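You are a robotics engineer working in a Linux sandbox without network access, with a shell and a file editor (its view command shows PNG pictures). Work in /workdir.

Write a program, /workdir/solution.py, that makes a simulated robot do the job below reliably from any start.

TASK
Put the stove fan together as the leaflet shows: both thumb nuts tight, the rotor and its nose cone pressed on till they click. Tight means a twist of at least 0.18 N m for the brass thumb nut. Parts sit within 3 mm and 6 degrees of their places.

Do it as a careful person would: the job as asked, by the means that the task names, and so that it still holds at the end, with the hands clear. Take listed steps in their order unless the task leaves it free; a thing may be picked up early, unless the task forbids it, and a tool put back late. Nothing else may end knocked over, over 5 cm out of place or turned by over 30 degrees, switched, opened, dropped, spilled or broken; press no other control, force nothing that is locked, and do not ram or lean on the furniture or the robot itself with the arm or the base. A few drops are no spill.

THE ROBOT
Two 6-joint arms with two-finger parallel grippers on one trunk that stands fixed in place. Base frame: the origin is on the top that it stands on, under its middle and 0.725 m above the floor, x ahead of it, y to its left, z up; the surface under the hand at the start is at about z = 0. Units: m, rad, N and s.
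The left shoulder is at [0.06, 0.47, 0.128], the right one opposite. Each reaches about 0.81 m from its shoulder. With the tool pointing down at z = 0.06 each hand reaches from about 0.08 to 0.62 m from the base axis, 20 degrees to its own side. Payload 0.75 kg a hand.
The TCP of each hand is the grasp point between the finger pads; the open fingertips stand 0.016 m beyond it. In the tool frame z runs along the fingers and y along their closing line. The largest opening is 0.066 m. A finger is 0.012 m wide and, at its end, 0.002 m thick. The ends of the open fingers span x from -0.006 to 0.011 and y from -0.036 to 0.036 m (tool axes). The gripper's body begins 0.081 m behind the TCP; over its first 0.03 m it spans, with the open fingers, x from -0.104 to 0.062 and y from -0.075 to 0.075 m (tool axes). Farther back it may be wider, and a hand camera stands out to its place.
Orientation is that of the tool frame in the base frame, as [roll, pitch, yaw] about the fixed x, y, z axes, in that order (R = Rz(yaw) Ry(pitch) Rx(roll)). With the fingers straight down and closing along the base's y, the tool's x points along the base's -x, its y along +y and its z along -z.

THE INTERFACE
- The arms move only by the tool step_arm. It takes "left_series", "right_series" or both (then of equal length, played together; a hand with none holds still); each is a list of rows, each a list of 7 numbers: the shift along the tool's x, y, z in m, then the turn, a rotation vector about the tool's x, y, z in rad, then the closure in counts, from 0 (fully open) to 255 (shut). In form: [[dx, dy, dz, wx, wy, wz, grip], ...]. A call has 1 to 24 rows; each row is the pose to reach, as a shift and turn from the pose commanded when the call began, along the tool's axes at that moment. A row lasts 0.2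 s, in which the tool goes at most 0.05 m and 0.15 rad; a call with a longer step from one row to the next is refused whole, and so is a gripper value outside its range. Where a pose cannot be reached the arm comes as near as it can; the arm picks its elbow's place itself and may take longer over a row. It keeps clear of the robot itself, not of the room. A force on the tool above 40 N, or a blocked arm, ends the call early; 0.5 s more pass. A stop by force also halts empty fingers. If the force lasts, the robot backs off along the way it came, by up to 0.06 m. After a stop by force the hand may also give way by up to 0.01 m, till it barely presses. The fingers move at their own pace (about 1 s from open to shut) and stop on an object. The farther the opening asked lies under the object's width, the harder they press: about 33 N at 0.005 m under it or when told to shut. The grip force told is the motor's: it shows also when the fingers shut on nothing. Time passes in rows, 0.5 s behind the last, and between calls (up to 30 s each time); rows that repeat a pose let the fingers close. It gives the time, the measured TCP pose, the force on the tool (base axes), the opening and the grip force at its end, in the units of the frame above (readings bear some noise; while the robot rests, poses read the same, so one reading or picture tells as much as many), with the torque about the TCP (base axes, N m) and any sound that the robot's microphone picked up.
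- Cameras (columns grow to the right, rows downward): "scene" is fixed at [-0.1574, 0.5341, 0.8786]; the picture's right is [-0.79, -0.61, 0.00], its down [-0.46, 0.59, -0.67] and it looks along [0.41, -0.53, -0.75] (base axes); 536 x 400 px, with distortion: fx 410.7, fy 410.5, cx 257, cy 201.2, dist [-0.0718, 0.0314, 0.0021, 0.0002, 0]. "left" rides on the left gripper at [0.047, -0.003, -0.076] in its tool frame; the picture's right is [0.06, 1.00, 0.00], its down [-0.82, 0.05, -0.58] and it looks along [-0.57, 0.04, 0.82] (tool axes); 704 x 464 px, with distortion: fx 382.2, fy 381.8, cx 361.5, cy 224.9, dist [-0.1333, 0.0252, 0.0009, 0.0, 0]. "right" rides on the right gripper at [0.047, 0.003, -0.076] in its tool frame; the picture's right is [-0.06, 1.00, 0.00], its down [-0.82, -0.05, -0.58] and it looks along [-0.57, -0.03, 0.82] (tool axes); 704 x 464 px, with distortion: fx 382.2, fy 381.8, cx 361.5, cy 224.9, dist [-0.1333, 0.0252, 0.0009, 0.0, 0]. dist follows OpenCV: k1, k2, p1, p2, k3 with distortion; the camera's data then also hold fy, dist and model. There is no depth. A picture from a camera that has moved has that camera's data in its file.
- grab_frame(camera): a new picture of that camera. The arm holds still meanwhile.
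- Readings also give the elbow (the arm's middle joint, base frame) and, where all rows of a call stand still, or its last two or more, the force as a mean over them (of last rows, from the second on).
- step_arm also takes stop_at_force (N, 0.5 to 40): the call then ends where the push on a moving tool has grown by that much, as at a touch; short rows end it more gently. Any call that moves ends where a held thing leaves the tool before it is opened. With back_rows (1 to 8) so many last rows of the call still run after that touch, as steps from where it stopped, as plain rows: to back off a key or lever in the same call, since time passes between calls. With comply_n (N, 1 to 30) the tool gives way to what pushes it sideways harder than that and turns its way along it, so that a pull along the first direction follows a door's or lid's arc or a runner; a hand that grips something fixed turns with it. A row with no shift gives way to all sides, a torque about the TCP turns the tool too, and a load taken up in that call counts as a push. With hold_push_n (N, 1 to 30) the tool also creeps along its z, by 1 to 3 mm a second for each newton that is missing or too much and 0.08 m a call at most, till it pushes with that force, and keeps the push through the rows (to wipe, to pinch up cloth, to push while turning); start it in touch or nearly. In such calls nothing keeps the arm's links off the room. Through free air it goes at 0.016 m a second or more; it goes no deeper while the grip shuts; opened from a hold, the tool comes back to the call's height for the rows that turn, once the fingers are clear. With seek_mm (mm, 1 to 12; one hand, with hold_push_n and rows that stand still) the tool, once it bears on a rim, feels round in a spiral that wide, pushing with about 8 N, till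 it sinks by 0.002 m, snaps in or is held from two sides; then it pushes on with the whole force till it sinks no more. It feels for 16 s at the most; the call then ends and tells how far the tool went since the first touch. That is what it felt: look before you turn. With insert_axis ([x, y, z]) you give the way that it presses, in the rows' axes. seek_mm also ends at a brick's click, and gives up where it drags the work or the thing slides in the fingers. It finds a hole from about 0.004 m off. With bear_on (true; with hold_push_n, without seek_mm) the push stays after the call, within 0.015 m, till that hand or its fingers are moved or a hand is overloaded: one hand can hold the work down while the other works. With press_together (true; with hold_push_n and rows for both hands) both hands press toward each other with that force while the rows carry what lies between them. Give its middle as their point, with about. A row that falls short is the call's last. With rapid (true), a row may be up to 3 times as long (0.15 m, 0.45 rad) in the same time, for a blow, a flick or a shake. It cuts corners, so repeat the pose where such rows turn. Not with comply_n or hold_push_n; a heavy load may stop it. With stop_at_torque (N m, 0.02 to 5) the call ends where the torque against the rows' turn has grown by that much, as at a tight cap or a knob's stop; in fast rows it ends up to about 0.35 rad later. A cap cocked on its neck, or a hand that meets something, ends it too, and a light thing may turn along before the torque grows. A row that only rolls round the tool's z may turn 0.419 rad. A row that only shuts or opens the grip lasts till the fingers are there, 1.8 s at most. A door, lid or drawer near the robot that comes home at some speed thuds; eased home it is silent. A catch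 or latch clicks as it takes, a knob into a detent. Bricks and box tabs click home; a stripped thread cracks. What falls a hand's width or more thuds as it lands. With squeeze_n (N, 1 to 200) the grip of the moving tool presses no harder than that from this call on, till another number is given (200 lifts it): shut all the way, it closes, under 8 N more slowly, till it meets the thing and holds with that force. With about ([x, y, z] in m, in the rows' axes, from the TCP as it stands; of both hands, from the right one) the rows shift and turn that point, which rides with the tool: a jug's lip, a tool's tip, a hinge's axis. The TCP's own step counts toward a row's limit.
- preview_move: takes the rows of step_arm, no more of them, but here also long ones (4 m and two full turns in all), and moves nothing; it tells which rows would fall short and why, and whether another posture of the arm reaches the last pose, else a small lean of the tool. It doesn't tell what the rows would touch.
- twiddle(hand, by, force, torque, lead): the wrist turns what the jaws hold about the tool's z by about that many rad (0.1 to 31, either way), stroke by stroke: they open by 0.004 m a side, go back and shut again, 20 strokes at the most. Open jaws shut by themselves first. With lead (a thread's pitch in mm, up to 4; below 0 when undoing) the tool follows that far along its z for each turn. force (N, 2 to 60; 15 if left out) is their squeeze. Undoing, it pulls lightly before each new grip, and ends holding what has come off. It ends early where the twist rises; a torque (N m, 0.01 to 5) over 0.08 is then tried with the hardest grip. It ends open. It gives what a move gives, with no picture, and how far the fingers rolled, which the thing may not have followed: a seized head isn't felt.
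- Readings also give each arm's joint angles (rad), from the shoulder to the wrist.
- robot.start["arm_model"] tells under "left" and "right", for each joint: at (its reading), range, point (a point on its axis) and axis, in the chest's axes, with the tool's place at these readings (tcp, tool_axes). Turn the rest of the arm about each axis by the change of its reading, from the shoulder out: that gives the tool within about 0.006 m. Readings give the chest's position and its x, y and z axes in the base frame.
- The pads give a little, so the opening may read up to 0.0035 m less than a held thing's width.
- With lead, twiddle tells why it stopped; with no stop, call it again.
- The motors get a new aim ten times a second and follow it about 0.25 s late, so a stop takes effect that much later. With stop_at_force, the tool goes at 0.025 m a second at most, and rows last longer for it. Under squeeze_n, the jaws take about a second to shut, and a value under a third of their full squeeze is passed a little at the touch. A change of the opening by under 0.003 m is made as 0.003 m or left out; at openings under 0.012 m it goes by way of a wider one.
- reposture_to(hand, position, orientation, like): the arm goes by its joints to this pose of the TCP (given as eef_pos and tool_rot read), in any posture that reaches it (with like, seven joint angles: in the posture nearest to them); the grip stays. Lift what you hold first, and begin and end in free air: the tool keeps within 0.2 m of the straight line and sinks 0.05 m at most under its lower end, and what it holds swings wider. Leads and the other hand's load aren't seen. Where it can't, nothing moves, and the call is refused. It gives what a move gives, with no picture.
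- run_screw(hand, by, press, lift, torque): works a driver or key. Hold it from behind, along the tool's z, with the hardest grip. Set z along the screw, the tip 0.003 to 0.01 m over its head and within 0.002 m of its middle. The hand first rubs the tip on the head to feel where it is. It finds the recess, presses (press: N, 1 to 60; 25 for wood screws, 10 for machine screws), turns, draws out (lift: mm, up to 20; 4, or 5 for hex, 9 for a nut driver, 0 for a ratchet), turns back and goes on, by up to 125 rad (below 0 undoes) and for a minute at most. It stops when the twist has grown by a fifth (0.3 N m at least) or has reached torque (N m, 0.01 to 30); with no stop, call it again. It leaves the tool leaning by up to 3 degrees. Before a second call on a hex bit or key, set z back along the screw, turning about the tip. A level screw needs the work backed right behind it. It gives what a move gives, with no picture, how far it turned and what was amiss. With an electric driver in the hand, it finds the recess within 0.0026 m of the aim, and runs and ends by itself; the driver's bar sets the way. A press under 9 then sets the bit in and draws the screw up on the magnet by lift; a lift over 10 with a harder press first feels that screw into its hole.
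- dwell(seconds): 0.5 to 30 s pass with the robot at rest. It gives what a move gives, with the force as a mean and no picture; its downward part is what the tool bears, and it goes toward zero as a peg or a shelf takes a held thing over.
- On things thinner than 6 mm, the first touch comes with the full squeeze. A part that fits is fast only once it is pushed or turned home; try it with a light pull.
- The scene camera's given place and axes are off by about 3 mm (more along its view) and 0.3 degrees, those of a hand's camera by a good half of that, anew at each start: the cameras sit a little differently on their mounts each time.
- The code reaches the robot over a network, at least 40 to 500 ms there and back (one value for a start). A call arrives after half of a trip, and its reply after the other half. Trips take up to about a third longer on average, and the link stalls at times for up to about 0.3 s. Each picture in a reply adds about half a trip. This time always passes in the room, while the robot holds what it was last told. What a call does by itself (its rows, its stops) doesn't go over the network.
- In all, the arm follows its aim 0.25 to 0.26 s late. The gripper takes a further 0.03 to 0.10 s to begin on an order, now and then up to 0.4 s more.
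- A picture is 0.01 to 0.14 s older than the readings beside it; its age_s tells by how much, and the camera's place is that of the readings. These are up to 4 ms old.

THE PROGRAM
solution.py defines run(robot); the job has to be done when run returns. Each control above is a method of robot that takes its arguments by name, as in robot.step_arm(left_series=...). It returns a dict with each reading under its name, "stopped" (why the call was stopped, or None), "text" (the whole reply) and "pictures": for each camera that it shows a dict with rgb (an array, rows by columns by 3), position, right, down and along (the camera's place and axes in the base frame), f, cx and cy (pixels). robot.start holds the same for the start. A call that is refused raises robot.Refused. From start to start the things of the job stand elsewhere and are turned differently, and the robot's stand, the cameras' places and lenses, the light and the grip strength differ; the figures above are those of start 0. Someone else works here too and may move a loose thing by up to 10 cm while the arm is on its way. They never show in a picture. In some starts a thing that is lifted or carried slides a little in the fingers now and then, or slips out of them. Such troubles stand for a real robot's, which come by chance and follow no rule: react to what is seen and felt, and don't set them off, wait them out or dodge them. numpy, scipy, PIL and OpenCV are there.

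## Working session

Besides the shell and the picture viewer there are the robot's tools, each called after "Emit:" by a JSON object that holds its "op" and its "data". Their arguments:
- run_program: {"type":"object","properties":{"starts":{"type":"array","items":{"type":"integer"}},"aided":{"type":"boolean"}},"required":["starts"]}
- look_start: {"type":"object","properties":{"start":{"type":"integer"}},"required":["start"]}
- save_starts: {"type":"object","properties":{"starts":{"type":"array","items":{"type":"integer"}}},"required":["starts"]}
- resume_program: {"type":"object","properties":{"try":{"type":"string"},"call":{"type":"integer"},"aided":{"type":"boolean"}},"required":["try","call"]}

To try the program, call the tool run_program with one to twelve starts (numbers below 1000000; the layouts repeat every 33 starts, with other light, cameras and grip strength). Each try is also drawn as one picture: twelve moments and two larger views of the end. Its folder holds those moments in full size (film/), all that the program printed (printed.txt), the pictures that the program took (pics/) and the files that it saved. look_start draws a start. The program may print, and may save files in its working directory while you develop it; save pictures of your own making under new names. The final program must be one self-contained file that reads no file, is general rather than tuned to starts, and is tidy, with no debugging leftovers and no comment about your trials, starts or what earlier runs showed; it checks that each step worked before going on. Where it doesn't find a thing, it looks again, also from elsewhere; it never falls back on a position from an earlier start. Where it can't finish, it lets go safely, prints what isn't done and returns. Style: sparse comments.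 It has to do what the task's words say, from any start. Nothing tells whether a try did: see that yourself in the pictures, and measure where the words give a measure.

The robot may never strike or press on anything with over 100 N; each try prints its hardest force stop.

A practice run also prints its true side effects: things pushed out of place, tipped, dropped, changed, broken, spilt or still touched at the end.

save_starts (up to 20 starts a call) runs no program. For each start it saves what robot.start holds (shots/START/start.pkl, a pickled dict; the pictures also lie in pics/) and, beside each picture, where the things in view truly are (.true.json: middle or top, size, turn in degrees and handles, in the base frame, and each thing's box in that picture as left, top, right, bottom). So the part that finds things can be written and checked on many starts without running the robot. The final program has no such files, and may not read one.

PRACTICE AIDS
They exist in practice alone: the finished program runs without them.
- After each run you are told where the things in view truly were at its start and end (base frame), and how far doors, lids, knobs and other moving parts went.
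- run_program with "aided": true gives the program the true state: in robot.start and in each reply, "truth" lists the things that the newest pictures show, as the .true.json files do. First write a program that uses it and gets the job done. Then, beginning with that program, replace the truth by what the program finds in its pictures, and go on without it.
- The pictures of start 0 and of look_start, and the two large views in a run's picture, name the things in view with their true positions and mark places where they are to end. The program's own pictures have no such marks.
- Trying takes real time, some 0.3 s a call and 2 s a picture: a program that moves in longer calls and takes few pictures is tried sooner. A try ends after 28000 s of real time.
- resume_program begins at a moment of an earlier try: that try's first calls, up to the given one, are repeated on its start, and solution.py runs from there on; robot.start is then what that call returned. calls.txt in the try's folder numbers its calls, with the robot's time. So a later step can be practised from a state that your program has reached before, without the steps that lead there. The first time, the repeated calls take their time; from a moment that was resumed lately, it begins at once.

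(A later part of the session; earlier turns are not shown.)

```bash
cd /workdir/src; cat f_hands.py
```

```text
# ---------------------------------------------------------------- moving and handling

# Lookouts of an arm: distance and bearing from its shoulder, pitch and roll of the hand, height.
LOOKOUTS = [(0.32, 0.15, 0.2, 0.6, 0.28), (0.38, 0.55, 0.2, -0.5, 0.28), (0.45, 0.7, 0.05, 0.0, 0.28),
            (0.42, 0.8, 0.0, 1.6, 0.28), (0.42, 1.0, -0.15, -0.6, 0.28), (0.38, 1.3, 0.1, 0.4, 0.28),
            (0.22, 1.25, 0.0, -0.2, 0.28), (0.22, 0.65, 0.2, 0.3, 0.28), (0.26, 0.65, 0.0, 1.7, 0.28),
            (0.2, 0.0, 0.1, 0.2, 0.28)]
FINGERTIP = 0.015
# kind: height of the fingertips on it, its width there, turns of the hand (None: any), mass, room for the fingers on the fan
GRASPS = {'stand': (0.096, 0.0358, (0, PI), 0.5, 0), 'tile': (-0.0025, 0.04, (PI / 2, -PI / 2), 0.02, 0.012),
          'sink': (0.010, 0.04, (0, PI), 0.15, 0.016), 'motor': (0.016, 0.028, (PI / 2, -PI / 2), 0.05, 0.007),
          'strap': (0.008, 0.0357, (PI / 2, -PI / 2), 0.02, 0.006), 'spacer': (0.004, 0.015, None, 0.01, 0.014),
          'nut': (0.0075, 0.0255, None, 0.03, 0.014), 'rotor': (0.013, 0.024, np.arange(3) * 2 * PI / 3, 0.03, 0.02),
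          'cone': (0.002, 0.022, None, 0.01, 0.02)}


class Hands(Scene):
    """Collision-free moves, looks, picking up and setting down."""

    surveyed = False

    def clearance(self, arm, path, width=None, ignore=(), extra=(), table=True):
        """The smallest gap round the arm at each posture."""
        centres, radii = arm.spheres(np.array(path), width)
        gaps = centres[..., 2] - radii if table else np.ones(centres.shape[:-1])
        for shape, T in [(t.shape, t.T) for t in self.things if t not in ignore] + [(FIXTURES, np.eye(4)), *extra]:
            local = apply(inv(T), centres)
            near = norm(local - shape.middle) < shape.size + radii + 0.04
            if near.any():
                gaps[near] = np.minimum(gaps[near], shape.distance(local[near]) - np.broadcast_to(radii, near.shape)[near])
        return gaps.min(-1)

    def apart(self, arm, path, postures=None):
        """The gap, at each posture of the path, to the other arm as it stands or in any of the given postures."""
        other = self.other(arm)
        (a, ra), (b, rb) = arm.spheres(np.array(path)), other.spheres(np.array(postures or [other.q]))
        gaps = cdist(a.reshape(-1, 3), b.reshape(-1, 3)) - np.tile(rb, len(b))
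        return (gaps.min(1).reshape(len(a), -1) - ra).min(1)

    def passable(self, arm, stops, margin=0.025):
        path = np.vstack([np.linspace(a, b, 2 + int(abs((b - a) / [1, 1, 1, 2, 2, 4]).max() / 0.025))
                          for a, b in zip(stops, stops[1:])])
        gaps = np.minimum(self.clearance(arm, path), self.apart(arm, path))
        gone = np.r_[0, np.cumsum(norm(np.diff(links(path)[5][:, :3, 3], axis=0)))]
        need = np.minimum(margin, np.minimum(gaps[0] + 0.15 * gone, gaps[-1] + 0.15 * (gone[-1] - gone)) - 0.002)
        return (gaps >= need).all()

    def route(self, arm, goal):
        """Postures that lead to the goal through free air."""
        if self.passable(arm, [arm.q, goal]):
            return [goal]
        for attempt in range(150):
            stops = []
            for s in ([0.5], [0, 1], [0], [1], [0, 0.5, 1])[attempt % 5]:
                T = arm.tool(arm.q + s * (goal - arm.q))
                inward = unit((arm.shoulder[:3, 3] - T[:3, 3]) * [1, 1, 0])
                T[2, 3] = max(T[2, 3], min(0.12 + 0.01 * attempt, 0.32) * self.chance.uniform(0.75, 1))
                T[:3, 3] += inward * self.chance.uniform(0, min(0.004 * attempt, 0.2) * (1 if s == 0.5 else 0.5))
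                stops.append(arm.reach(T, arm.q + s * (goal - arm.q)))
            if all(q is not None for q in stops) and self.passable(arm, [arm.q, *stops, goal]):
                return stops + [goal]
        raise Failed(f'no free way for the {arm.name} arm')

    def travel(self, arm, goal):
        if goal is None:
            raise Failed(f'the {arm.name} arm cannot reach its goal')
        if self.apart(arm, [goal])[0] < 0.02:
            self.take_over(arm)
        for q in self.route(arm, goal):
            if arm.held and arm.held.kind == 'stand':
                arm.glide(q)
            else:
                arm.jump(q)

    def lookout(self, arm, distance, bearing, pitch, roll, height):
        T = arm.shoulder @ turn(2, -arm.side * bearing) @ shift(distance, 0, height - arm.shoulder[2, 3])
        return arm.reach(T @ turn(1, pitch) @ turn(2, -arm.side * roll) @ pose(DOWN))

    def park(self, arm):
        home = self.lookout(arm, *LOOKOUTS[-1])
        if abs(arm.q - home).max() > 0.1:
            self.travel(arm, home)

    def take_over(self, arm):
        """Clears the other arm out of this one's way."""
        self.park(self.other(arm))

    def look(self, arm, *first):
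        """Takes a picture and learns from it. Returns the given things' scores."""
        self.belief.loosen(arm.rows[:6], np.full(6, 2e-4))
        self.view = arm.photograph(self.belief)
        if arm.held:
            self.measure_hold(arm, 0.5)
        return self.study(self.view, *first)

    def confirm(self, arm, *things):
        """Makes sure by a picture that things are where they are thought to be."""
        for _ in range(2):
            scores = self.look(arm, *things)
            if min(scores) > 0.33:
                return
            missing = things[np.argmax(np.less_equal(scores, 0.33))]
            self.belief.shake(self.fan if missing is self.stand else [missing], ON_TABLE * [0.15, 0.15, 0, 0, 0, 0.4])
        raise Lost(missing, 'is not where it was')

    def holds(self, thing, leans=(0,)):
        """Poses in the hand at which the thing may be gripped."""
        tip, _, turns, *_ = GRASPS[thing.kind]
        tip = max(tip, -thing.T[2, 3])
        for lean in leans:
            for a in (np.arange(12) * PI / 6 if turns is None or (lean and thing.kind == 'rotor') else turns):
                grip = shift(z=tip + 0.005 + 0.006 * abs(lean)) @ turn(2, a) @ pose(DOWN) @ turn(1, lean)
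                yield inv(grip @ shift(0 if thing.kind == 'nut' else -0.0015, 0, 0.005 - FINGERTIP))

    def above(self, arm, T, rise):
        """A posture over the tool pose T, drawn in toward the shoulder if need be."""
        inward = unit((arm.shoulder[:3, 3] - T[:3, 3]) * [1, 1, 0])
        near = arm.reach(T)
        for pull in (0, 0.15, 0.3, 0.45) if near is not None else ():
            q = arm.reach(shift(*rise * (UP + pull * inward)) @ T, near)
            if q is not None and q[2] > 0.6:
                return q

    def access(self, arm, thing, T, hold, extra=()):
        """How awkward it is to grip the thing at T this way (None: impossible), and the opening for it."""
        tool, on_fan = upright(T) @ inv(hold), T[2, 3] > 0.1
        low, high = arm.reach(tool), self.above(arm, tool, 0.07)
        if high is None or low[2] < 0.55 or max(abs(low[5]), abs(high[5])) > 2.85:
            return None, 0
        own = [t for t in self.things if t is thing or (t.kind == 'rest' and thing.kind == 'tile')]
        for spare in GRASPS[thing.kind][4:] if on_fan else (0.03, 0.016):
            opening = min(GRASPS[thing.kind][1] + spare, OPEN)
            gap = self.clearance(arm, np.linspace(low, high, 5), opening, own + (self.fan if on_fan else []), extra, table=False).min()
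            if gap > 0.008:
                return 0.1 * abs(low[5]) + 0.5 / low[2] + 0.02 / min(gap, 0.04) + 4 * (PI - tilt(tool)), opening
        return None, 0

    def options(self, thing, T=None, arms=None, leans=(0,), extra=()):
        """The ways to pick a thing up: awkwardness, arm, pose in the hand."""
        found = [(self.access(arm, thing, thing.T if T is None else T, hold, extra)[0], arm, hold)
                 for arm in arms or self.arms for hold in self.holds(thing, leans)]
        return sorted((o for o in found if o[0] is not None), key=lambda o: o[0])

    def pick(self, arm, thing, hold):
        _, width, turns, mass, _ = GRASPS[thing.kind]
        opening = self.access(arm, thing, thing.T, hold)[1]

        def goal():
            return upright(thing.T) @ inv(hold)

        self.take_over(arm)
        arm.set_fingers(OPEN)
        self.belief.loosen(thing.rows, ON_TABLE * [0.03, 0.03, 0, 0, 0, 0.1 * (turns is not None)])
        self.travel(arm, self.above(arm, goal(), 0.07))
        self.confirm(arm, thing)
        arm.line(arm.tool(self.above(arm, goal(), 0.045)))
        self.confirm(arm, thing)
        arm.set_fingers(opening or OPEN)
        if arm.descend(goal(), 0.007, 0.0012, 7) > 0.0025:
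            raise Lost(thing, 'cannot be reached by the fingers')
        off = untwist(inv(arm.tool()) @ thing.T @ inv(hold))
        arm.set_fingers(0)
        DBG('grip', thing.kind, arm.width, off)
        if abs(arm.width - width + 0.001) > 0.004:
            raise Lost(thing, 'is not between the fingers')
        arm.held, arm.hold, thing.present = thing, twist(off * [1, 0, 1, 0, 1, 0]) @ hold, False
        arm.held_width, arm.origin = arm.width, thing.T
        self.check_hold(arm, 0.3)
        arm.load = mass
        arm.line(shift(z=0.02) @ arm.tool(), 0.004)

    def hoist(self, arm, rise=0.055):
        q = self.above(arm, arm.tool(), rise)
        if q is not None:
            arm.line(arm.tool(q))

    def check_hold(self, arm, doubt=1.0):
        self.view = arm.photograph(self.belief)
        self.measure_hold(arm, doubt)

    def measure_hold(self, arm, doubt):
        """Finds in the latest picture how the thing sits in the fingers."""
        view, shape = self.view, arm.held.shape
        A = adjoint(inv(arm.hold) @ shift(z=0.01))
        sigma = np.array([2 * doubt + 0.3, 0.7, 2 * doubt + 0.3, 8, 80 * doubt, 8]) * 1e-3
        spread = A @ np.diag(sigma ** 2) @ A.T
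        T = inv(arm.lens()) @ arm.hold
        found, score = view.locate(shape, T, spread, 4 + 20 * doubt)
        DBG('hold', self, view, arm, found, score)
        P, uv, normals, weight, _ = view.outline(shape, T)
        moved = np.sqrt(weight @ ((view.project(apply(found, P)) - uv) * normals).sum(1) ** 2 / (weight.sum() + 1e-9))
        if score > 0.25 and (moved > 1 or doubt < 0.5):
            arm.hold = arm.lens() @ found

    def post_witness(self, arm, target, postures):
        """Brings the other hand's camera to see a point of the fan from the side, clear of these postures of the arm."""
        witness = self.other(arm)
        for pitch, swing, roll, distance in product((0.1, 0.25, 0.4), (0.3, 0, 0.6), (0, 0.8, -0.8, 1.5, -1.5), (0.17, 0.2)):
            T = pose(about(2, -witness.side * (PI / 2 - swing)) @ about(1, PI / 2 + pitch) @ about(2, PI + roll))
            T[:3, 3] = target - apply(T @ witness.lens(), distance * np.array([0, -0.3, 0.95]))
            q = witness.reach(T)
            if q is not None and self.clearance(witness, [q])[0] > 0.025 and self.apart(witness, [q], postures)[0] > 0.03:
                DBG('witness', pitch, swing, roll, distance)
                witness.set_fingers(OPEN)
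                self.travel(witness, q)
                return self.confirm(witness, self.stand)
        raise Failed('there is no place to watch the fan from')

    def cross_check(self, arm):
        """Looks with both cameras and takes the held part to be where their lines of sight meet."""
        witness, shape = self.other(arm), arm.held.shape
        self.look(arm, self.stand)
        self.look(witness, self.stand)
        part = arm.tool() @ arm.hold
        T, spread = inv(witness.eye()) @ part, np.diag([1.5, 1.5, 1.5, 12, 12, 12]) ** 2 * 1e-6
        found, score = self.view.locate(shape, T, spread, 9, self.blockers(witness, shape, T, [arm.held]))
        own, seen = apply(part, shape.middle), apply(witness.eye() @ found, shape.middle)
        A, B = (np.eye(3) - np.outer(ray, ray) for ray in unit(np.array([own - arm.eye()[:3, 3], seen - witness.eye()[:3, 3]])))
        change = np.linalg.solve(A + B, B @ (seen - own))
        DBG('cross', self, self.view, arm, found, score, change)
        if score > 0.35:
            arm.hold = inv(arm.tool()) @ shift(*change) @ part

    def release(self, arm, spare, rise):
        """Lets go and lifts the hand straight off."""
        thing = arm.held
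        thing.T, thing.present = arm.tool() @ arm.hold, True
        arm.held, arm.load = None, 0.0
        arm.relax()
        arm.set_fingers(min(GRASPS[thing.kind][1] + spare, OPEN))
        arm.line(shift(z=0.025) @ arm.tool(), 0.004)
        self.hoist(arm, rise - 0.025)
        arm.set_fingers(OPEN)

    def set_down(self, arm, T):
        """Stands the held thing down at T."""
        thing = arm.held
        low = self.above(arm, T @ inv(arm.hold), 0.02)
        if low is not None and abs(low - arm.q).max() < 2 and self.passable(arm, [arm.q, low], 0.011):
            arm.glide(low)
        else:
            self.hoist(arm)
            self.travel(arm, self.above(arm, T @ inv(arm.hold), 0.075))
        self.check_hold(arm)
        arm.line(shift(z=0.008) @ T @ inv(arm.hold))
        arm.lower(T[2, 3] - 0.004, arm.hold[:3, 3], 5)
        self.release(arm, 0.025, 0.07)
        thing.T = upright(thing.T)
        thing.T[2, 3] = T[2, 3]
        self.belief.reset(thing.rows, ON_TABLE * [0.1, 0.1, 1, 1, 1, 0.3 if GRASPS[thing.kind][2] is not None else 0.01])
        self.confirm(arm, thing)

    def withdraw(self, arm):
        """Draws the hand straight back from whatever it is at."""
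        if not arm.held:
            arm.set_fingers(min(arm.width + 0.012, OPEN))
        for _ in range(4):
            if self.clearance(arm, [arm.q])[0] < 0.02:
                arm.line(arm.tool() @ shift(z=-0.025), 0.004)
        if not arm.held:
            arm.set_fingers(OPEN)

    def survey(self):
        """Looks over the whole table, each time from other places, for the things that are missing."""
        views = []
        for arm in self.arms:
            self.park(arm)
        for arm in self.arms:
            for spot in LOOKOUTS if not arm.held else ():
                jitter = self.chance.uniform(-1, 1, 5) * [0.03, 0.12, 0.08, 0.4, 0.02] * self.surveyed
                q = self.lookout(arm, *spot + jitter)
                if q is not None and self.clearance(arm, [q])[0] > 0.02:
                    self.travel(arm, q)
                    views.append(arm.photograph(self.belief))
        DBG('survey', views)
        self.surveyed = True
        for kind in self.missing():
            self.find(kind, views)
        if self.missing():
            raise Failed(f'the {self.missing()[0]} is nowhere to be seen')

    def free_spots(self, thing, arm, hold):
        """Poses on the table, nearest first, at which this hand could set the thing down."""
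        others = [(t.shape, t.T) for t in self.things if t is not thing] + [(FIXTURES, np.eye(4))]
        spots = np.array([(x, y) for x in np.arange(0.1, 0.47, 0.03) for y in np.arange(-0.42, 0.43, 0.03)])
        for spot in spots[np.argsort(norm(spots - thing.T[:2, 3]))]:
            swing = np.subtract(*[np.arctan2(*(p - arm.shoulder[:2, 3])[::-1]) for p in (spot, thing.T[:2, 3])])
            T = pose(about(2, swing + yaw(thing.T)), (*spot, 0))
            outline = apply(T, thing.shape.P[::5])
            if min(s.distance(apply(inv(P), outline)).min() for s, P in others) > 0.035 and self.access(arm, thing, T, hold)[0]:
                yield T

    def shift_aside(self, thing, suits):
        """Sets a thing down at the nearest free place that suits."""
        for _, arm, hold in (self.options(thing) or self.options(thing, leans=(0.25, -0.25, 0.45, -0.45)))[:6]:
            for T in self.free_spots(thing, arm, hold):
                if suits(T):
                    self.pick(arm, thing, hold)
                    return self.set_down(arm, T)
        raise Failed(f'no way to move the {thing.kind}')

    def put_back(self, arm):
        self.check_hold(arm)
        T = arm.origin if arm.origin[2, 3] < 0.02 else next(self.free_spots(arm.held, arm, arm.hold), None)
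        if T is None:
            raise Failed(f'no place to set the {arm.held.kind} down')
        self.set_down(arm, T)
```

```bash
cd /workdir/src; cat e_scene.py c_view.py
```

```text
# ---------------------------------------------------------------- finding things

NEEDED = {'stand': 1, 'rotor': 1, 'tile': 1, 'leaflet': 1, 'sink': 1, 'motor': 1, 'strap': 1, 'nut': 2, 'spacer': 2, 'cone': 1}
# kind: colour, radius of its patch of colour, turns that look alike (0: all)
LOOKS = {'stand': ('dark', 0.05, 2), 'rotor': ('red', 0.07, 3), 'tile on rest': ('yellow', 0.04, 2), 'tile': ('grey', 0.025, 4),
         'leaflet': (None, 0.025, 1), 'sink': ('grey', 0.05, 2), 'motor': ('yellow', 0.018, 1), 'strap': ('dark', 0.03, 2),
         'nut': ('yellow', 0.013, 0), 'spacer': ('holed', 0.009, 0), 'cone': ('shiny', 0.012, 0)}
CELL = 0.003
ON_TABLE = np.array([0.03, 0.03, 1e-4, 1e-3, 1e-3, 0.15])
PLAY = np.array([0.5, 0.5, 0.1, 1, 1, 12]) * 1e-3  # of a part in its seat


class Scene:
    """The arms and the things on the table, as learnt from pictures."""

    def __init__(self, robot):
        self.belief = Belief()
        self.stand = None
        self.chance = np.random.default_rng(0)
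        self.left, self.right = self.arms = [Arm(robot, name, self.belief) for name in ('left', 'right')]

    @property
    def things(self):
        return [t for t in self.belief.members if isinstance(t, Thing) and t.present]

    @property
    def fan(self):
        return [self.stand] + [t for t in self.things if t.mounted]

    def all(self, kind):
        return [t for t in self.things if t.kind == kind]

    def loose(self, kind):
        return [t for t in self.all(kind) if not t.mounted]

    def other(self, arm):
        return self.left if arm is self.right else self.right

    def blockers(self, arm, shape, T, skip=()):
        """Whatever may stand between the arm's camera and a shape at T before it."""
        other = self.other(arm)
        solids = [(t.shape, t.T) for t in self.things if t not in skip] + [(FIXTURES, np.eye(4))]
        solids += [(a.held.shape, a.tool() @ a.hold) for a in self.arms if a.held and a.held not in skip]
        if other.tool()[2, 3] < 0.245:
            solids.append((finger_shape(round(other.width / MM)), other.tool()))
        sight = apply(arm.eye(), apply(T, shape.middle) * np.linspace(0, 1, 30)[:, None])
        return [(s, inv(arm.eye()) @ P) for s, P in solids if s.distance(apply(inv(P), sight)).min() < shape.size]

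    def sight(self, view, thing, least=0.33, riders=()):
        """Fits a thing, with what rides on it, in a picture and learns from a good fit. Returns the score and the share in sight."""
        T, H, spread = self.belief.expect(view.arm, thing)
        shape, middle = thing.shape, apply(T, thing.shape.middle)
        if middle[2] < 0.03 or norm(middle) > 0.6 + shape.size:
            return 0.0, 0.0
        if riders:
            shape = Assembly(shape, [(t.shape, inv(thing.T) @ t.T) for t in riders])
            spread = spread + np.diag(4 * thing.roughness) ** 2
        blockers = self.blockers(view.arm, shape, T, [thing, *riders])
        weight, share = view.outline(shape, T, blockers)[3:]
        if share < 0.25 and weight.sum() < 60:
            return 0.0, 0.0
        scale = view.f[0] / middle[2]
        across = np.eye(3) - np.outer(unit(middle), unit(middle))
        blur = scale * np.sqrt(np.linalg.eigvalsh(across @ T[:3, :3] @ spread[:3, :3] @ T[:3, :3].T @ across)[-1])
        swing = scale * shape.size * np.sqrt(np.trace(spread[3:, 3:]))
        start = view.slide(shape, T, 3 * blur + 2, blockers)[1] if blur > 1.2 else T
        wide = min(max(swing, 0.1 * blur, 3), 9)
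        found, info, score = view.fit(shape, start, T, spread, np.geomspace(wide, 2, 3 + int(wide > 3) * 3), blockers)
        offset = untwist(inv(T) @ found)
        if offset @ np.linalg.solve(spread, offset) > 40:
            score /= 2
        elif score > least:
            self.belief.update(H, spread, offset, info)
        return score, share

    def sight_fan(self, view):
        """Fits the fan as a whole. Where it fits poorly, it may have been turned. Returns the score."""
        fan = self.fan
        score = self.sight(view, self.stand, 0.5, fan[1:])[0]
        if score > 0.5:
            return score
        before, tries = self.belief.save(), []
        for angle in [None, *np.arange(-0.9, 0.91, 0.1)]:
            if angle is not None:
                move = self.stand.T @ turn(2, angle) @ inv(self.stand.T)
                for thing in fan:
                    thing.T = move @ thing.T
                self.belief.shake(fan, ON_TABLE * [0.4, 0.4, 0, 0, 0, 0.3])
            score = self.sight(view, self.stand, 0.33, fan[1:])[0]
            tries.append((score + 0.1 * (angle is None), score, self.belief.save()))
            self.belief.restore(before)
        _, score, best = max(tries, key=lambda t: t[0])
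        DBG('refind', tries[0][1], score)
        if score > 0.33:
            self.belief.restore(best)
        return score

    def study(self, view, *first):
        """Fits the fan as a whole, the given things, then the others nearby. Returns the given things' scores."""
        eye, scores = view.arm.eye()[:3, 3], {}
        near = [t for t in self.things if t.kind != 'leaflet' and norm(t.T[:3, 3] - eye) < 0.4]
        if self.stand in near and self.fan[1:]:
            scores[self.stand] = self.sight_fan(view) if self.stand in first else self.sight(view, self.stand, 0.5, self.fan[1:])[0]
        for thing in [*first] + [t for t in near if t not in first]:
            scores.setdefault(thing, self.sight(view, thing, 0.33 if thing in first else 0.5)[0])
        DBG('study', self, view, scores)
        return [scores[thing] for thing in first]

    def review(self, views, thing):
        """Sights the thing in stored pictures. Returns its mean score, in which few sightings count for little."""
        results = []
        for view in views:
            view.arm.recall(view, self.belief)
            results.append(self.sight(view, thing) + (min(1, 0.4 / norm(view.arm.eye()[:3, 3] - thing.T[:3, 3])) ** 2,))
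        score, share, near = np.array(results).T
        return (score * share * near).sum() / ((share * near).sum() + 0.25)

    def patches(self, kind, views):
        """Vacant places on the table where the pictures agree on a patch of this kind's colour, and how likely each is."""
        colour, radius, _ = LOOKS[kind]
        x, y = np.meshgrid(np.arange(-0.03, 0.66, CELL), np.arange(-0.6, 0.54, CELL), indexing='ij')
        grid = np.stack([x, y, np.full(x.shape, min(SHAPES[kind].middle[2], 0.04))], -1)
        total, weights = np.zeros((2,) + x.shape)
        for view in views:
            view.arm.recall(view, self.belief)
            back = inv(view.arm.eye())
            P = apply(back, grid)
            uv = view.project(P).astype(np.float32)
            bare = view.uncovered([(t.shape, back @ t.T) for t in self.things] + [(FIXTURES, back)])
            cue, bare = (cv2.remap(a, uv[..., 0], uv[..., 1], cv2.INTER_NEAREST) for a in (view.cue(colour), np.uint8(bare)))
            weight = bare * (P[..., 2] > 0.05) * np.clip((0.65 - norm(P)) / 0.25, 0, 1)
            total, weights = total + weight * cue / 255, weights + weight
        mean = total / (weights + 0.3)
        away = norm(np.stack(np.mgrid[-40:41, -40:41], -1)) * CELL
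        around = 1.0 * (abs(away - 1.3 * SHAPES[kind].radius - 0.012) < 0.009)
        clutter = cv2.filter2D(mean, -1, around / around.sum())
        response = cv2.GaussianBlur(mean, (0, 0), 0.5 * radius / CELL) - (3 if radius < 0.02 else 1) * clutter
        peaks = (response >= cv2.dilate(response, np.ones((int(2 * radius / CELL) | 1,) * 2))) & (response > 0.015)
        peaks &= (abs(x - 0.315) < 0.315) & (abs(y + 0.03) < 0.54)
        ranked = sorted(zip(response[peaks], grid[peaks] * [1, 1, 0]), key=lambda p: -p[0])
        ranked = [(worth, spot) for worth, spot in ranked if self.vacant(spot)]
        return [(spot, np.sqrt(worth / ranked[0][0])) for worth, spot in ranked]

    def vacant(self, spot):
        shapes = [(t.shape, t.T) for t in self.things if t.kind != 'rest'] + [(FIXTURES, np.eye(4))]
        return all(shape.distance(apply(inv(T), spot[None] + 0.007 * UP))[0] > 0.004 for shape, T in shapes)

    def best_views(self, kind, T, views):
        """The pictures that show such a thing at T, best first."""
        rated = []
        for view in views:
            view.arm.recall(view, self.belief)
            seen = inv(view.arm.eye()) @ T
            share = view.outline(SHAPES[kind], seen, self.blockers(view.arm, SHAPES[kind], seen))[4]
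            rated.append((share ** 2 / norm(seen[:3, 3]), view))
        return [view for worth, view in sorted(rated, key=lambda r: -r[0]) if worth > 0.1]

    def discover(self, kind, views):
        """Adds the likeliest thing of this kind that the pictures show, and returns it."""
        shape, (_, radius, alike) = SHAPES[kind], LOOKS[kind]
        if kind == 'leaflet':
            spots = [((x, y, 0), 1) for x in (0.51, 0.55, 0.59) for y in np.arange(-0.36, 0.37, 0.04)]
            turns = np.radians([-93, -87])
        else:
            spots, turns = self.patches(kind, views)[:4 if alike else 7], np.arange(0, 2 * PI / alike - 0.01, PI / 18) if alike else [0.0]
        candidates = []
        for spot, worth in spots:
            for view in self.best_views(kind, shift(*spot) @ turn(2, turns[0]), views)[:2]:
                view.arm.recall(view, self.belief)
                eye = view.arm.eye()
                back = inv(eye)
                reach = 3 + 0.8 * radius * view.f[0] / norm(spot - eye[:3, 3])
                slid = sorted((view.slide(shape, back @ shift(*spot) @ turn(2, a), reach) for a in turns), key=lambda s: -s[0])
                for score, T in slid[:3 if kind == 'motor' else 1]:
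                    ray = apply(eye @ T, shape.middle) - eye[:3, 3]
                    T = upright(eye @ T)
                    T[:3, 3] += eye[:3, 3] + ray * (shape.middle[2] - eye[2, 3]) / ray[2] - apply(T, shape.middle)
                    candidates.append((worth * score * view.outline(shape, back @ T)[4] ** 0.5, worth, view, T))
        before, best, tried = self.belief.save(), (0, None, None), []
        for _, worth, view, T in sorted(candidates, key=lambda c: -c[0]):
            if len(tried) == 5 or any(norm(T[:2, 3] - U[:2, 3]) < 0.008 and abs(wrap(alike * (yaw(T) - yaw(U)))) < 0.3
                                      for U in tried):
                continue
            tried.append(T)
            thing = Thing(kind, T, ON_TABLE * [1, 1, 1, 1, 1, 1 if alike else 0.01], self.belief)
            view.arm.recall(view, self.belief)
            self.belief.update(*self.belief.expect(view.arm, thing)[1:], np.zeros(6), np.diag([1, 1, 0, 0, 0, 0]) / 0.003 ** 2)
            order = sorted(views, key=lambda v: (v.arm is not view.arm, abs(views.index(v) - views.index(view))))
            score = self.review(order, thing)
            DBG('cand', kind, thing.T, score, worth)
            after = self.belief.save()
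            self.belief.restore(before)
            if score > (0.33 if kind == 'cone' else 0.5 if kind in ('nut', 'spacer') else 0.4) and worth * score > best[0] and self.vacant(thing.T[:3, 3]):
                best = worth * score, thing, after
        if best[1]:
            self.belief.restore(best[2])
        return best[1]

    def find_dial(self, stand, views):
        """Turns the stand's frame so that the bright dial is on its -y side. Returns how sure that is."""
        sums = []
        for side in (-1, 1):
            face = np.c_[ring(6, 0, n=8)[:, 0], np.full(8, side * 21.9), ring(6, 0, n=8)[:, 1] + 26] * MM
            column, ratios = face * [2, 17.6 / 21.9, 1] + 0.052 * UP, []
            for view in views:
                view.arm.recall(view, self.belief)
                T = inv(view.arm.eye()) @ stand.T
                eye = inv(T)[:3, 3]
                uv = view.project(apply(T, np.vstack([face, column])))
                hidden = any(s.hides(apply(inv(P) @ T, face), inv(P)[:3, 3]).any()
                             for s, P in self.blockers(view.arm, stand.shape, T))
                if side * unit(eye - face[0])[1] > 0.3 and view.sees(uv).all() and not hidden:
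                    light = view.image[np.rint(uv[:, 1]).astype(int), np.rint(uv[:, 0]).astype(int)].mean(1) + 0.03
                    ratios.append(np.log(np.median(light[:8]) / np.median(light[8:])))
            sums.append(np.sum(np.minimum(ratios, 1) - 0.4))
        DBG('dial', np.array(sums) / 1e3)
        if sums[1] > sums[0]:
            stand.T = stand.T @ turn(2, PI)
            self.belief.P[stand.rows[[0, 1, 3, 4]]] *= -1
            self.belief.P[:, stand.rows[[0, 1, 3, 4]]] *= -1
        return abs(sums[0] - sums[1])

    def find_stand(self, views):
        stand = self.discover('stand', views)
        if stand and self.find_dial(stand, views) < 0.4:
            stand.present = False
        elif stand:
            for rider in [t for t in self.belief.members if isinstance(t, Thing) and t.mounted]:
                rider.T, rider.present = stand.T @ inv(self.stand.T) @ rider.T, True
                self.belief.tie(rider, stand, PLAY)
            self.stand = stand
            return stand

    def find_tile(self, views):
        """Looks for the tile on its wooden rest, then on the table."""
        rests = self.all('rest')
        for rest in rests:
            rest.present = False
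        found = self.discover('tile on rest', views)
        if found:
            found.kind, found.shape = 'rest', SHAPES['rest']
            tile = Thing('tile', found.T @ shift(z=0.014), np.zeros(6), self.belief)
            self.belief.tie(tile, found, ON_TABLE * [0.03, 0.03, 1, 1, 1, 0.15])
            score = self.review(views, tile)
            DBG('tile on rest', score)
            if score > 0.4:
                return tile
            tile.present = False
        for rest in rests:
            rest.present = not found
        return self.discover('tile', views)

    def find(self, kind, views):
        """Adds a thing of this kind from the pictures, and returns it."""
        thing = self.find_stand(views) if kind == 'stand' else self.find_tile(views) if kind == 'tile' else self.discover(kind, views)
        for arm in self.arms:
            arm.read(arm.reply)
        return thing

    def missing(self):
        held = [arm.held.kind for arm in self.arms if arm.held]
        return [kind for kind, count in NEEDED.items() for _ in range(count - len(self.all(kind)) - held.count(kind))]

    def forget(self, thing):
        """Notes that a thing has to be looked for."""
        for t in self.fan if thing is self.stand else [thing]:
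            t.present = False
        thing.mounted = False


# ---------------------------------------------------------------- pictures

class View:
    """One picture. All poses given to it are in the camera's frame."""

    def __init__(self, picture):
        self.rgb = picture['rgb']
        self.f = np.array([picture['f'], picture.get('fy', picture['f'])])
        self.c = np.array([picture['cx'], picture['cy']])
        self.k = np.array(picture.get('dist', np.zeros(5)), float)
        self.image = cv2.GaussianBlur(self.rgb.astype(np.float32) / 255, (0, 0), 0.6)
        self.free = np.ones(self.rgb.shape[:2], bool)
        self.maps = self.cues = None

    def mask_fingers(self, tool, width):
        covered = np.zeros(self.free.shape, np.uint8)
        h, w = covered.shape
        for side in (-1, 1):
            corners = apply(tool, (FINGER + [0, width / 2, 0]) * [1, side, 1])
            line = self.project(np.vstack([np.linspace(a, b, 6) for a, b in zip(corners, corners[1:])]))
            edge = w / 2 + np.sign(line[-1, 0] - line[0, 0]) * 3 * w
            line = np.vstack([line, [[edge, line[-1, 1]], [edge, 3 * h], [line[0, 0], 3 * h]]])
            cv2.fillPoly(covered, [np.rint(line).astype(np.int32)], 1)
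        self.free = cv2.dilate(covered, cv2.getStructuringElement(cv2.MORPH_ELLIPSE, (13, 13))) == 0

    def project(self, P):
        n = P[..., :2] / np.maximum(P[..., 2:], 1e-3)
        n = n * np.minimum(1, 2.0 / (norm(n)[..., None] + 1e-9))
        x, y, k = n[..., 0], n[..., 1], self.k
        r = x * x + y * y
        g = 1 + r * (k[0] + r * (k[1] + r * k[4]))
        return np.stack([x * g + 2 * k[2] * x * y + k[3] * (r + 2 * x * x),
                         y * g + k[2] * (r + 2 * y * y) + 2 * k[3] * x * y], -1) * self.f + self.c

    def rays(self, uv):
        uv = np.array(uv, float).reshape(-1, 2)
        P = np.c_[(uv - self.c) / self.f, np.ones(len(uv))]
        for _ in range(12):
            P[:, :2] += (uv - self.project(P)) / self.f
        return unit(P)

    def sees(self, uv):
        h, w = self.free.shape
        u, v = np.rint(uv[..., 0]).astype(int), np.rint(uv[..., 1]).astype(int)
        return (u > 1) & (u < w - 2) & (v > 1) & (v < h - 2) & self.free[np.clip(v, 0, h - 1), np.clip(u, 0, w - 1)]

    def outline(self, shape, T, blockers=()):
        """The model's edge points in sight: points, pixels, normals, weights, and the share not hidden."""
        k = shape.visible(inv(T)[:3, 3])
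        P = apply(T, shape.P[k])
        uv = self.project(P)
        along = self.project(P + 1e-4 * shape.D[k] @ T[:3, :3].T) - uv
        weight = shape.weight[k] * np.minimum(norm(along) * P[:, 2] / 1e-4 / self.f[0], 1)
        ok = self.sees(uv) & (P[:, 2] > 0.02)
        for other, To in blockers:
            if ok.any():
                back = inv(To)
                ok[ok] = ~other.hides(apply(back, P[ok]), back[:3, 3])
        along = unit(along[ok])
        return shape.P[k[ok]], uv[ok], np.c_[-along[:, 1], along[:, 0]], weight[ok], weight[ok].sum() / (weight.sum() + 1e-9)

    def edges(self, uv, normals, reach):
        """Offset and strength of the likeliest picture edge along each normal."""
        d = np.arange(-reach - 1.5, reach + 1.6, 0.5)
        line = uv[:, None] + d[:, None] * normals[:, None]
        profile = 0
        for side in (-1.3, 0, 1.3):
            g = (line + side * normals[:, None, ::-1] * [1, -1]).astype(np.float32)
            profile = profile + cv2.remap(self.image, g[..., 0], g[..., 1], cv2.INTER_LINEAR,
                                          borderMode=cv2.BORDER_REPLICATE) / 3
        slope = np.sqrt(((profile[:, 2:] - profile[:, :-2]) ** 2).mean(2))
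        a, b, c, d = slope[:, :-2], slope[:, 1:-1], slope[:, 2:], d[2:-2]
        e = b / (profile[:, 2:-2].mean(2) + 0.15)
        strength = ((b >= a) & (b > c) & self.sees(line[:, 2:-2])) * e * e / (e * e + 0.025 ** 2) * (1 + np.minimum(e, 0.3))
        best = np.arange(len(uv)), (strength * np.exp(-0.5 * (d / (0.7 * reach)) ** 2)).argmax(1)
        a, b, c = a[best], b[best], c[best]
        return d[best[1]] + 0.25 * np.clip((a - c) / np.minimum(a - 2 * b + c, -1e-9), -1, 1), np.minimum(strength[best], 1)

    def fit(self, shape, T, prior, spread, reaches, blockers=()):
        """Refines T under the given prior. Returns the pose, the edges' information and a score from 0 to 1."""
        stiffness = np.linalg.inv(spread)
        for reach in reaches:
            P, uv, normals, weight, _ = self.outline(shape, T, blockers)
            if weight.sum() < 6:
                return T, np.zeros((6, 6)), 0.0
            d, strength = self.edges(uv, normals, reach)
            seen = apply(T, P)
            J = np.stack([((self.project(seen + 1e-6 * e) - uv) * normals).sum(1) / 1e-6 for e in T[:3, :3].T], 1)
            J = np.c_[J, np.cross(P, J)]
            off, x = untwist(inv(prior) @ T), np.zeros(6)
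            for _ in range(4):
                w = weight * strength / (1 + ((d - J @ x) / max(0.25 * reach, 0.7)) ** 2) ** 2
                info = J.T @ (J * w[:, None])
                x = np.linalg.solve(info + stiffness, J.T @ (w * d) - stiffness @ off)
            T = T @ twist(x)
        return T, info, (weight * strength * np.exp(-0.5 * (d - J @ x) ** 2)).sum() / weight.sum()

    def edge_maps(self):
        """Blurred edge strength for twelve edge directions, padded all round."""
        if self.maps is None:
            image = cv2.GaussianBlur(np.log(self.image + 0.15), (0, 0), 0.7)
            gx, gy = cv2.Sobel(image, -1, 1, 0) / 8, cv2.Sobel(image, -1, 0, 1) / 8
            a, b = (gx * gx - gy * gy).mean(2), 2 * (gx * gy).mean(2)
            e, angle = np.hypot(a, b), 0.5 * np.arctan2(b, a)
            e = e / (e + 0.02 ** 2) * self.free
            maps = np.stack([cv2.GaussianBlur(cv2.dilate(np.float32(e * np.cos(angle - k * PI / 12) ** 16), None), (0, 0), 1.2)
                             for k in range(12)])
            self.maps = np.pad(np.rint(100 * (maps - 0.7 * maps.mean(0))).astype(np.int8), ((0, 0), (FAR, FAR), (FAR, FAR)))
        return self.maps

    def slide(self, shape, T, reach, blockers=(), count=120):
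        """Slides the model's outline over the picture. Returns the best score and the pose there."""
        _, uv, normals, weight, share = self.outline(shape, T, blockers)
        if weight.sum() < 6:
            return 0.0, T
        pick = np.searchsorted(np.cumsum(weight), (np.arange(count) + 0.5) / count * weight.sum())
        direction = np.rint(np.arctan2(normals[pick, 1], normals[pick, 0]) * 12 / PI).astype(int) % 12
        reach, maps = min(int(reach), FAR), self.edge_maps()
        size = 2 * reach + 1
        votes = np.zeros((size, size), np.int16)
        for (x, y), k in zip(np.rint(uv[pick]).astype(int) + FAR - reach, direction):
            votes += maps[k, y:y + size, x:x + size]
        y, x = np.unravel_index(votes.argmax(), votes.shape)
        middle = uv[pick].mean(0)
        a, b = self.rays([middle, middle + [x - reach, y - reach]])
        return votes.max() / count / 100, pose(rot(np.cross(a, b))) @ T

    def locate(self, shape, T, spread, reach, blockers=()):
        """Fits a shape that may lie up to `reach` pixels from T. Returns the pose and the score."""
        starts = T, self.slide(shape, T, reach, blockers)[1]
        return max((self.fit(shape, start, T, spread, (8, 6, 4, 3, 2, 2), blockers)[::2] for start in starts), key=lambda f: f[1])

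    def cue(self, colour):
        """How much each pixel looks like a part of this colour, with the table's grey taken as neutral."""
        if not self.cues:
            log = np.log(self.image + 0.04)
            light = log.mean(2)
            table = np.median(log[self.free & (light >= np.percentile(light[self.free], 55))], axis=0)
            r, g, b = np.moveaxis(log - table, 2, 0)
            fine = abs(cv2.GaussianBlur(light, (0, 0), 1) - cv2.GaussianBlur(light, (0, 0), 3))
            levels = {'dark': (-0.6 - (r + g + b) / 3) / 0.4, 'red': (r - g - 0.45) / 0.3, 'grey': (fine - 0.012) / 0.04,
                      'shiny': (cv2.morphologyEx(light, cv2.MORPH_TOPHAT, np.ones((17, 17))) - 0.12) / 0.15,
                      'holed': (cv2.morphologyEx(light, cv2.MORPH_BLACKHAT, np.ones((13, 13))) - 0.3) / 0.3,
                      'yellow': np.minimum((r - b - 0.25) / 0.3, (0.5 - r + g) / 0.15)}
            self.cues = {name: np.uint8(255 * np.clip(level, 0, 1)) for name, level in levels.items()}
        return self.cues[colour]

    def uncovered(self, others):
        """The pixels that neither the fingers nor these shapes cover."""
        covered = np.zeros(self.free.shape, np.uint8)
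        for shape, T in others:
            for skin in shape.skins:
                P = apply(T, skin)
                if (P[:, 2] > 0.02).any():
                    cv2.fillConvexPoly(covered, cv2.convexHull(np.rint(self.project(P[P[:, 2] > 0.02])).astype(np.int32)), 1)
        return self.free & (cv2.dilate(covered, np.ones((9, 9))) == 0)
```

```bash
cd /workdir/runs; ls; for s in 2 3 5; do echo "#### $s"; grep -E "=====|wring|tight|Trouble|stroke" 026_start$s/log.txt | awk '/tightening/{f=1} f' | head -70 | cut -c1-130; done
```

```text
002_start1
004_start0
005_start3
006_start3
007_start30
008_start3
009_start3
010_start22
010_start9
011_start22
011_start9
012_start22
012_start9
013_start1
013_start12
013_start16
013_start20
013_start27
013_start31
013_start4
013_start6
014_start27
015_start12
016_start12
017_start12
018_start12
019_start12
020_start12
021_start12
022_start12
023_start12
024_start12
025_start0
025_start1
025_start2
025_start3
025_start4
025_start5
026_start1
026_start2
026_start3
026_start5
#### 2
===== tightening a thumb nut call 590
 605 wring 19.0 30.0 62.4 16.3 23.1
 606 wring 47.0 70.0 31.2 20.4 23.1
 607 wring 340.0 50.0 104.0 20.8 23.1
 608 wring 639.0 50.0 114.4 16.6 23.1
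 609 wring 948.0 -10.0 20.8 16.0 23.1
 610 wring 1239.0 20.0 114.4 17.1 23.1
 611 wring 1546.0 50.0 41.6 17.0 23.1
 612 wring 1843.0 70.0 72.8 15.8 23.1
 613 wring 2140.0 20.0 104.0 14.8 23.1
 614 wring 2442.0 10.0 83.2 14.7 23.1
 615 wring 2742.0 20.0 83.2 15.2 23.1
 616 wring 3039.0 20.0 114.4 14.9 23.1
 617 wring 3342.0 10.0 83.2 15.5 23.1
 618 wring 3642.0 20.0 83.2 15.5 23.1
 619 wring 3943.0 20.0 72.8 14.1 23.1
 620 wring 4243.0 10.0 72.8 12.8 23.1
 621 wring 4543.0 10.0 72.8 14.2 23.1
 622 wring 4842.0 50.0 83.2 21.4 23.1
 623 wring 5145.0 70.0 52.0 17.5 23.1
 624 wring 5440.0 30.0 104.0 14.8 23.1
 628 tight 0.8 [180.3  -5.2] 13.7
 641 wring 20.0 50.0 52.0 17.6 23.1
 642 wring 41.0 30.0 93.6 16.7 23.1
 643 wring 339.0 40.0 114.4 24.7 23.1
 644 wring 641.0 60.0 93.6 17.4 23.1
 645 wring 939.0 30.0 114.4 17.1 23.1
 646 wring 1245.0 60.0 52.0 15.7 23.1
 647 wring 1538.0 20.0 124.8 14.1 23.1
 648 wring 1840.0 70.0 104.0 21.7 23.1
 649 wring 2138.0 50.0 124.8 22.1 23.1
 650 wring 2442.0 -20.0 83.2 20.2 23.1
 651 wring 2741.0 0.0 93.6 22.2 23.1
 652 wring 3043.0 10.0 72.8 22.6 23.1
 653 wring 3346.0 30.0 41.6 21.5 23.1
 654 wring 3641.0 30.0 93.6 16.4 23.1
 655 wring 3941.0 40.0 93.6 21.7 23.1
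 656 wring 4242.0 50.0 83.2 20.6 23.1
 657 wring 4542.0 30.0 83.2 20.7 23.1
 658 wring 4838.0 50.0 124.8 16.5 23.1
 659 wring 5140.0 40.0 104.0 16.6 23.1
 660 wring 5441.0 30.0 93.6 16.4 23.1
 664 tight -0.1 [180.4  -5.3] 15.0
 673 wring 18.0 20.0 72.8 18.1 23.1
 674 wring 42.0 40.0 83.2 24.2 23.1
 675 wring 339.0 70.0 114.4 18.0 23.1
 676 wring 646.0 30.0 41.6 18.0 23.1
 677 wring 941.0 30.0 93.6 15.7 23.1
 678 wring 1241.0 50.0 93.6 15.6 23.1
 679 wring 1539.0 80.0 114.4 14.8 23.1
 680 wring 1838.0 170.0 124.8 16.5 23.1
 681 wring 1862.0 160.0 135.2 15.2 23.1
 685 tight -0.2 [180.2  -5.7] 8.9
===== tightening a thumb nut call 686
 711 wring 21.0 20.0 41.6 24.8 23.1
 712 wring 42.0 50.0 83.2 23.7 23.1
 713 wring 342.0 70.0 83.2 18.8 23.1
 714 wring 647.0 50.0 31.2 19.8 23.1
 715 wring 942.0 60.0 83.2 19.3 23.1
 716 wring 1244.0 50.0 62.4 17.9 23.1
 717 wring 1541.0 30.0 93.6 18.1 23.1
 718 wring 1839.0 30.0 114.4 16.1 23.1
 719 wring 2143.0 50.0 72.8 16.2 23.1
 720 wring 2443.0 50.0 72.8 18.9 23.1
 721 wring 2743.0 60.0 72.8 22.5 23.1
 722 wring 3044.0 60.0 62.4 17.7 23.1
 723 wring 3342.0 80.0 83.2 15.8 23.1
 724 wring 3644.0 50.0 62.4 16.5 23.1
 725 wring 3946.0 80.0 41.6 16.8 23.1
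 726 wring 4241.0 50.0 93.6 15.9 23.1
#### 3
===== tightening a thumb nut call 634
 650 wring 22.0 60.0 31.2 18.2 23.0
 651 wring 47.0 60.0 31.2 17.9 23.0
 652 wring 343.0 20.0 72.8 19.4 23.0
 653 wring 645.0 50.0 52.0 20.7 23.0
 654 wring 942.0 50.0 83.2 19.4 23.0
 655 wring 1241.0 30.0 93.6 16.7 23.0
 656 wring 1544.0 20.0 62.4 18.2 23.0
 657 wring 1843.0 70.0 72.8 20.4 23.0
 658 wring 2141.0 100.0 93.6 16.1 23.0
 659 wring 2436.0 130.0 145.6 18.8 23.0
 660 wring 2640.0 190.0 208.0 16.1 23.0
 661 wring 2668.0 180.0 176.8 14.1 23.0
 665 tight 1.1 [198.7 -25.5] -43.2
===== tightening a thumb nut call 666
 681 wring 21.0 70.0 41.6 18.2 23.0
 682 wring 42.0 40.0 83.2 17.2 23.0
 683 wring 340.0 90.0 104.0 19.2 23.0
 684 wring 642.0 100.0 83.2 21.9 23.0
 685 wring 937.0 80.0 135.2 24.3 23.0
 686 wring 1237.0 140.0 135.2 19.5 23.0
 687 wring 1417.0 130.0 135.2 22.0 23.0
 688 wring 1625.0 170.0 156.0 15.8 23.0
 689 wring 1764.0 210.0 173.3 15.2 23.0
 691 wring 1885.0 170.0 183.7 21.8 23.0
 692 wring 2023.0 300.0 211.5 19.5 23.2
 694 wring 2098.0 270.0 263.5 14.8 23.2
 695 wring 2190.0 240.0 284.3 14.5 23.2
 697 wring 2300.0 360.0 263.5 14.4 23.2
 698 wring 2333.0 190.0 180.3 14.9 23.2
 699 wring 2457.0 270.0 256.5 14.0 23.8
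 700 wring 2546.0 320.0 308.5 15.2 23.9
 702 wring 2630.0 280.0 266.9 14.0 24.1
 703 wring 2719.0 270.0 270.4 15.0 24.5
 705 wring 2813.0 270.0 270.4 14.9 24.5
 706 wring 2909.0 270.0 249.6 13.9 24.7
 708 wring 3012.0 110.0 156.0 13.2 24.1
 709 wring 3277.0 220.0 208.0 12.0 22.7
 711 wring 3394.0 260.0 211.5 11.9 22.7
 712 wring 3496.0 250.0 176.8 13.0 22.1
 714 wring 3613.0 -40.0 34.7 12.4 21.1
 715 wring 3873.0 590.0 450.7 10.6 19.4
 720 tight 1.1 [207.5 -20.1] -282.1
 734 wring 5.0 190.0 208.0 20.4 24.7
 735 wring 33.0 220.0 176.8 21.1 24.7
 736 wring 150.0 170.0 180.3 18.3 24.8
 737 wring 309.0 -60.0 -10.4 17.1 24.3
 738 wring 586.0 240.0 228.8 15.1 23.0
 740 wring 689.0 340.0 280.8 14.8 23.4
 741 wring 770.0 320.0 270.4 13.9 23.6
 743 wring 857.0 190.0 197.6 13.7 22.3
 744 wring 988.0 200.0 201.1 13.0 22.0
 745 wring 1113.0 200.0 218.4 7.2 21.8
 746 wring 1255.0 40.0 58.9 14.1 21.1
 747 wring 1560.0 -60.0 6.9 4.2 20.0
 748 wring 1853.0 50.0 79.7 5.3 19.8
 749 wring 2152.0 70.0 90.1 5.0 19.4
 750 wring 2447.0 140.0 142.1 3.8 19.4
 751 wring 2604.0 440.0 381.3 4.5 19.3
 752 wring 2630.0 470.0 370.9 4.0 19.3
 757 tight 1.0 [205.9 -16.1] -434.2
===== tightening a thumb nut call 758
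Trouble while tightening a thumb nut: there is no place to watch the fan from
   at post_witness:1329 < attend:1535 < take_nut:1604 < tighten:1651 < work:1823 Failed
===== getting the hands clear call 761
===== tightening a thumb nut call 765
Trouble while tightening a thumb nut: there is no place to watch the fan from
   at post_witness:1329 < attend:1535 < take_nut:1604 < tighten:1651 < work:1823 Failed
===== getting the hands clear call 768
===== tightening a thumb nut call 772
#### 5
===== tightening a thumb nut call 719
 735 wring 19.0 50.0 62.4 21.1 23.1
 736 wring 40.0 20.0 104.0 15.6 23.0
 737 wring 339.0 50.0 114.4 17.8 23.0
 738 wring 643.0 20.0 72.8 15.1 23.0
 739 wring 944.0 60.0 62.4 14.5 23.0
 740 wring 1243.0 30.0 72.8 17.4 23.1
 741 wring 1543.0 30.0 72.8 20.2 23.1
 742 wring 1845.0 40.0 52.0 15.4 23.1
 743 wring 2145.0 40.0 52.0 14.6 23.1
 744 wring 2440.0 20.0 104.0 13.9 23.1
 745 wring 2744.0 30.0 62.4 14.1 23.1
 746 wring 3041.0 60.0 93.6 14.9 23.1
 747 wring 3344.0 60.0 62.4 13.0 23.1
 748 wring 3646.0 50.0 41.6 14.0 23.1
 749 wring 3941.0 60.0 93.6 13.8 23.1
 750 wring 4243.0 60.0 72.8 14.2 23.0
 751 wring 4538.0 30.0 124.8 14.5 23.1
 752 wring 4842.0 -20.0 83.2 14.2 23.1
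 753 wring 5147.0 60.0 31.2 13.3 23.0
 754 wring 5440.0 20.0 104.0 13.3 23.0
 758 tight 0.4 [206.5   0.6] -54.4
 766 wring 20.0 60.0 52.0 22.2 23.0
 767 wring 41.0 20.0 93.6 21.9 23.0
 768 wring 342.0 70.0 83.2 17.2 23.0
 769 wring 644.0 70.0 62.4 15.4 23.0
 770 wring 943.0 50.0 72.8 15.5 23.0
 771 wring 1240.0 50.0 104.0 16.2 23.0
 772 wring 1542.0 0.0 83.2 15.2 23.0
 773 wring 1843.0 70.0 72.8 14.3 23.0
 774 wring 2140.0 50.0 104.0 15.7 23.0
 775 wring 2442.0 80.0 83.2 22.1 23.0
 776 wring 2746.0 70.0 41.6 21.7 23.0
 777 wring 3039.0 50.0 114.4 14.6 23.0
 778 wring 3339.0 60.0 114.4 16.3 23.0
 779 wring 3643.0 70.0 72.8 16.4 23.0
 780 wring 3943.0 50.0 72.8 15.9 23.0
 781 wring 4243.0 90.0 72.8 18.9 23.0
 782 wring 4538.0 60.0 124.8 13.1 23.0
 783 wring 4835.0 130.0 156.0 14.5 23.1
 784 wring 5043.0 170.0 176.8 14.1 23.1
 785 wring 5071.0 210.0 145.6 14.7 23.1
 789 tight -0.1 [206.2  -0.1] -63.5
===== tightening a thumb nut call 790
 808 wring 16.0 60.0 93.6 15.9 23.1
 809 wring 44.0 30.0 62.4 18.0 23.1
 810 wring 342.0 30.0 83.2 18.5 23.1
 811 wring 641.0 70.0 93.6 14.0 23.1
 812 wring 939.0 60.0 114.4 16.5 23.1
 813 wring 1243.0 90.0 72.8 19.9 23.1
 814 wring 1547.0 30.0 31.2 19.6 23.1
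 815 wring 1842.0 40.0 83.2 21.4 23.1
 816 wring 2138.0 40.0 124.8 15.9 23.1
 817 wring 2440.0 50.0 104.0 18.2 23.1
 818 wring 2739.0 70.0 114.4 18.6 23.1
 819 wring 3041.0 90.0 93.6 17.4 23.1
 820 wring 3341.0 80.0 93.6 15.9 23.1
 821 wring 3643.0 80.0 72.8 15.7 23.1
 822 wring 3941.0 110.0 93.6 12.4 23.1
 823 wring 4208.0 90.0 124.8 21.1 23.1
 824 wring 4505.0 90.0 156.0 17.7 23.1
 825 wring 4809.0 110.0 114.4 20.6 23.1
 829 tight 0.4 [205.8  -0.2] -60.9
 837 wring 15.0 90.0 104.0 21.1 23.1
 838 wring 40.0 70.0 104.0 15.2 23.1
 839 wring 340.0 110.0 104.0 15.5 23.1
 840 wring 610.0 100.0 104.0 16.9 23.1
 841 wring 905.0 140.0 156.0 15.7 23.1
 842 wring 1092.0 90.0 83.2 18.4 23.1
 843 wring 1385.0 100.0 156.0 19.2 23.1
```

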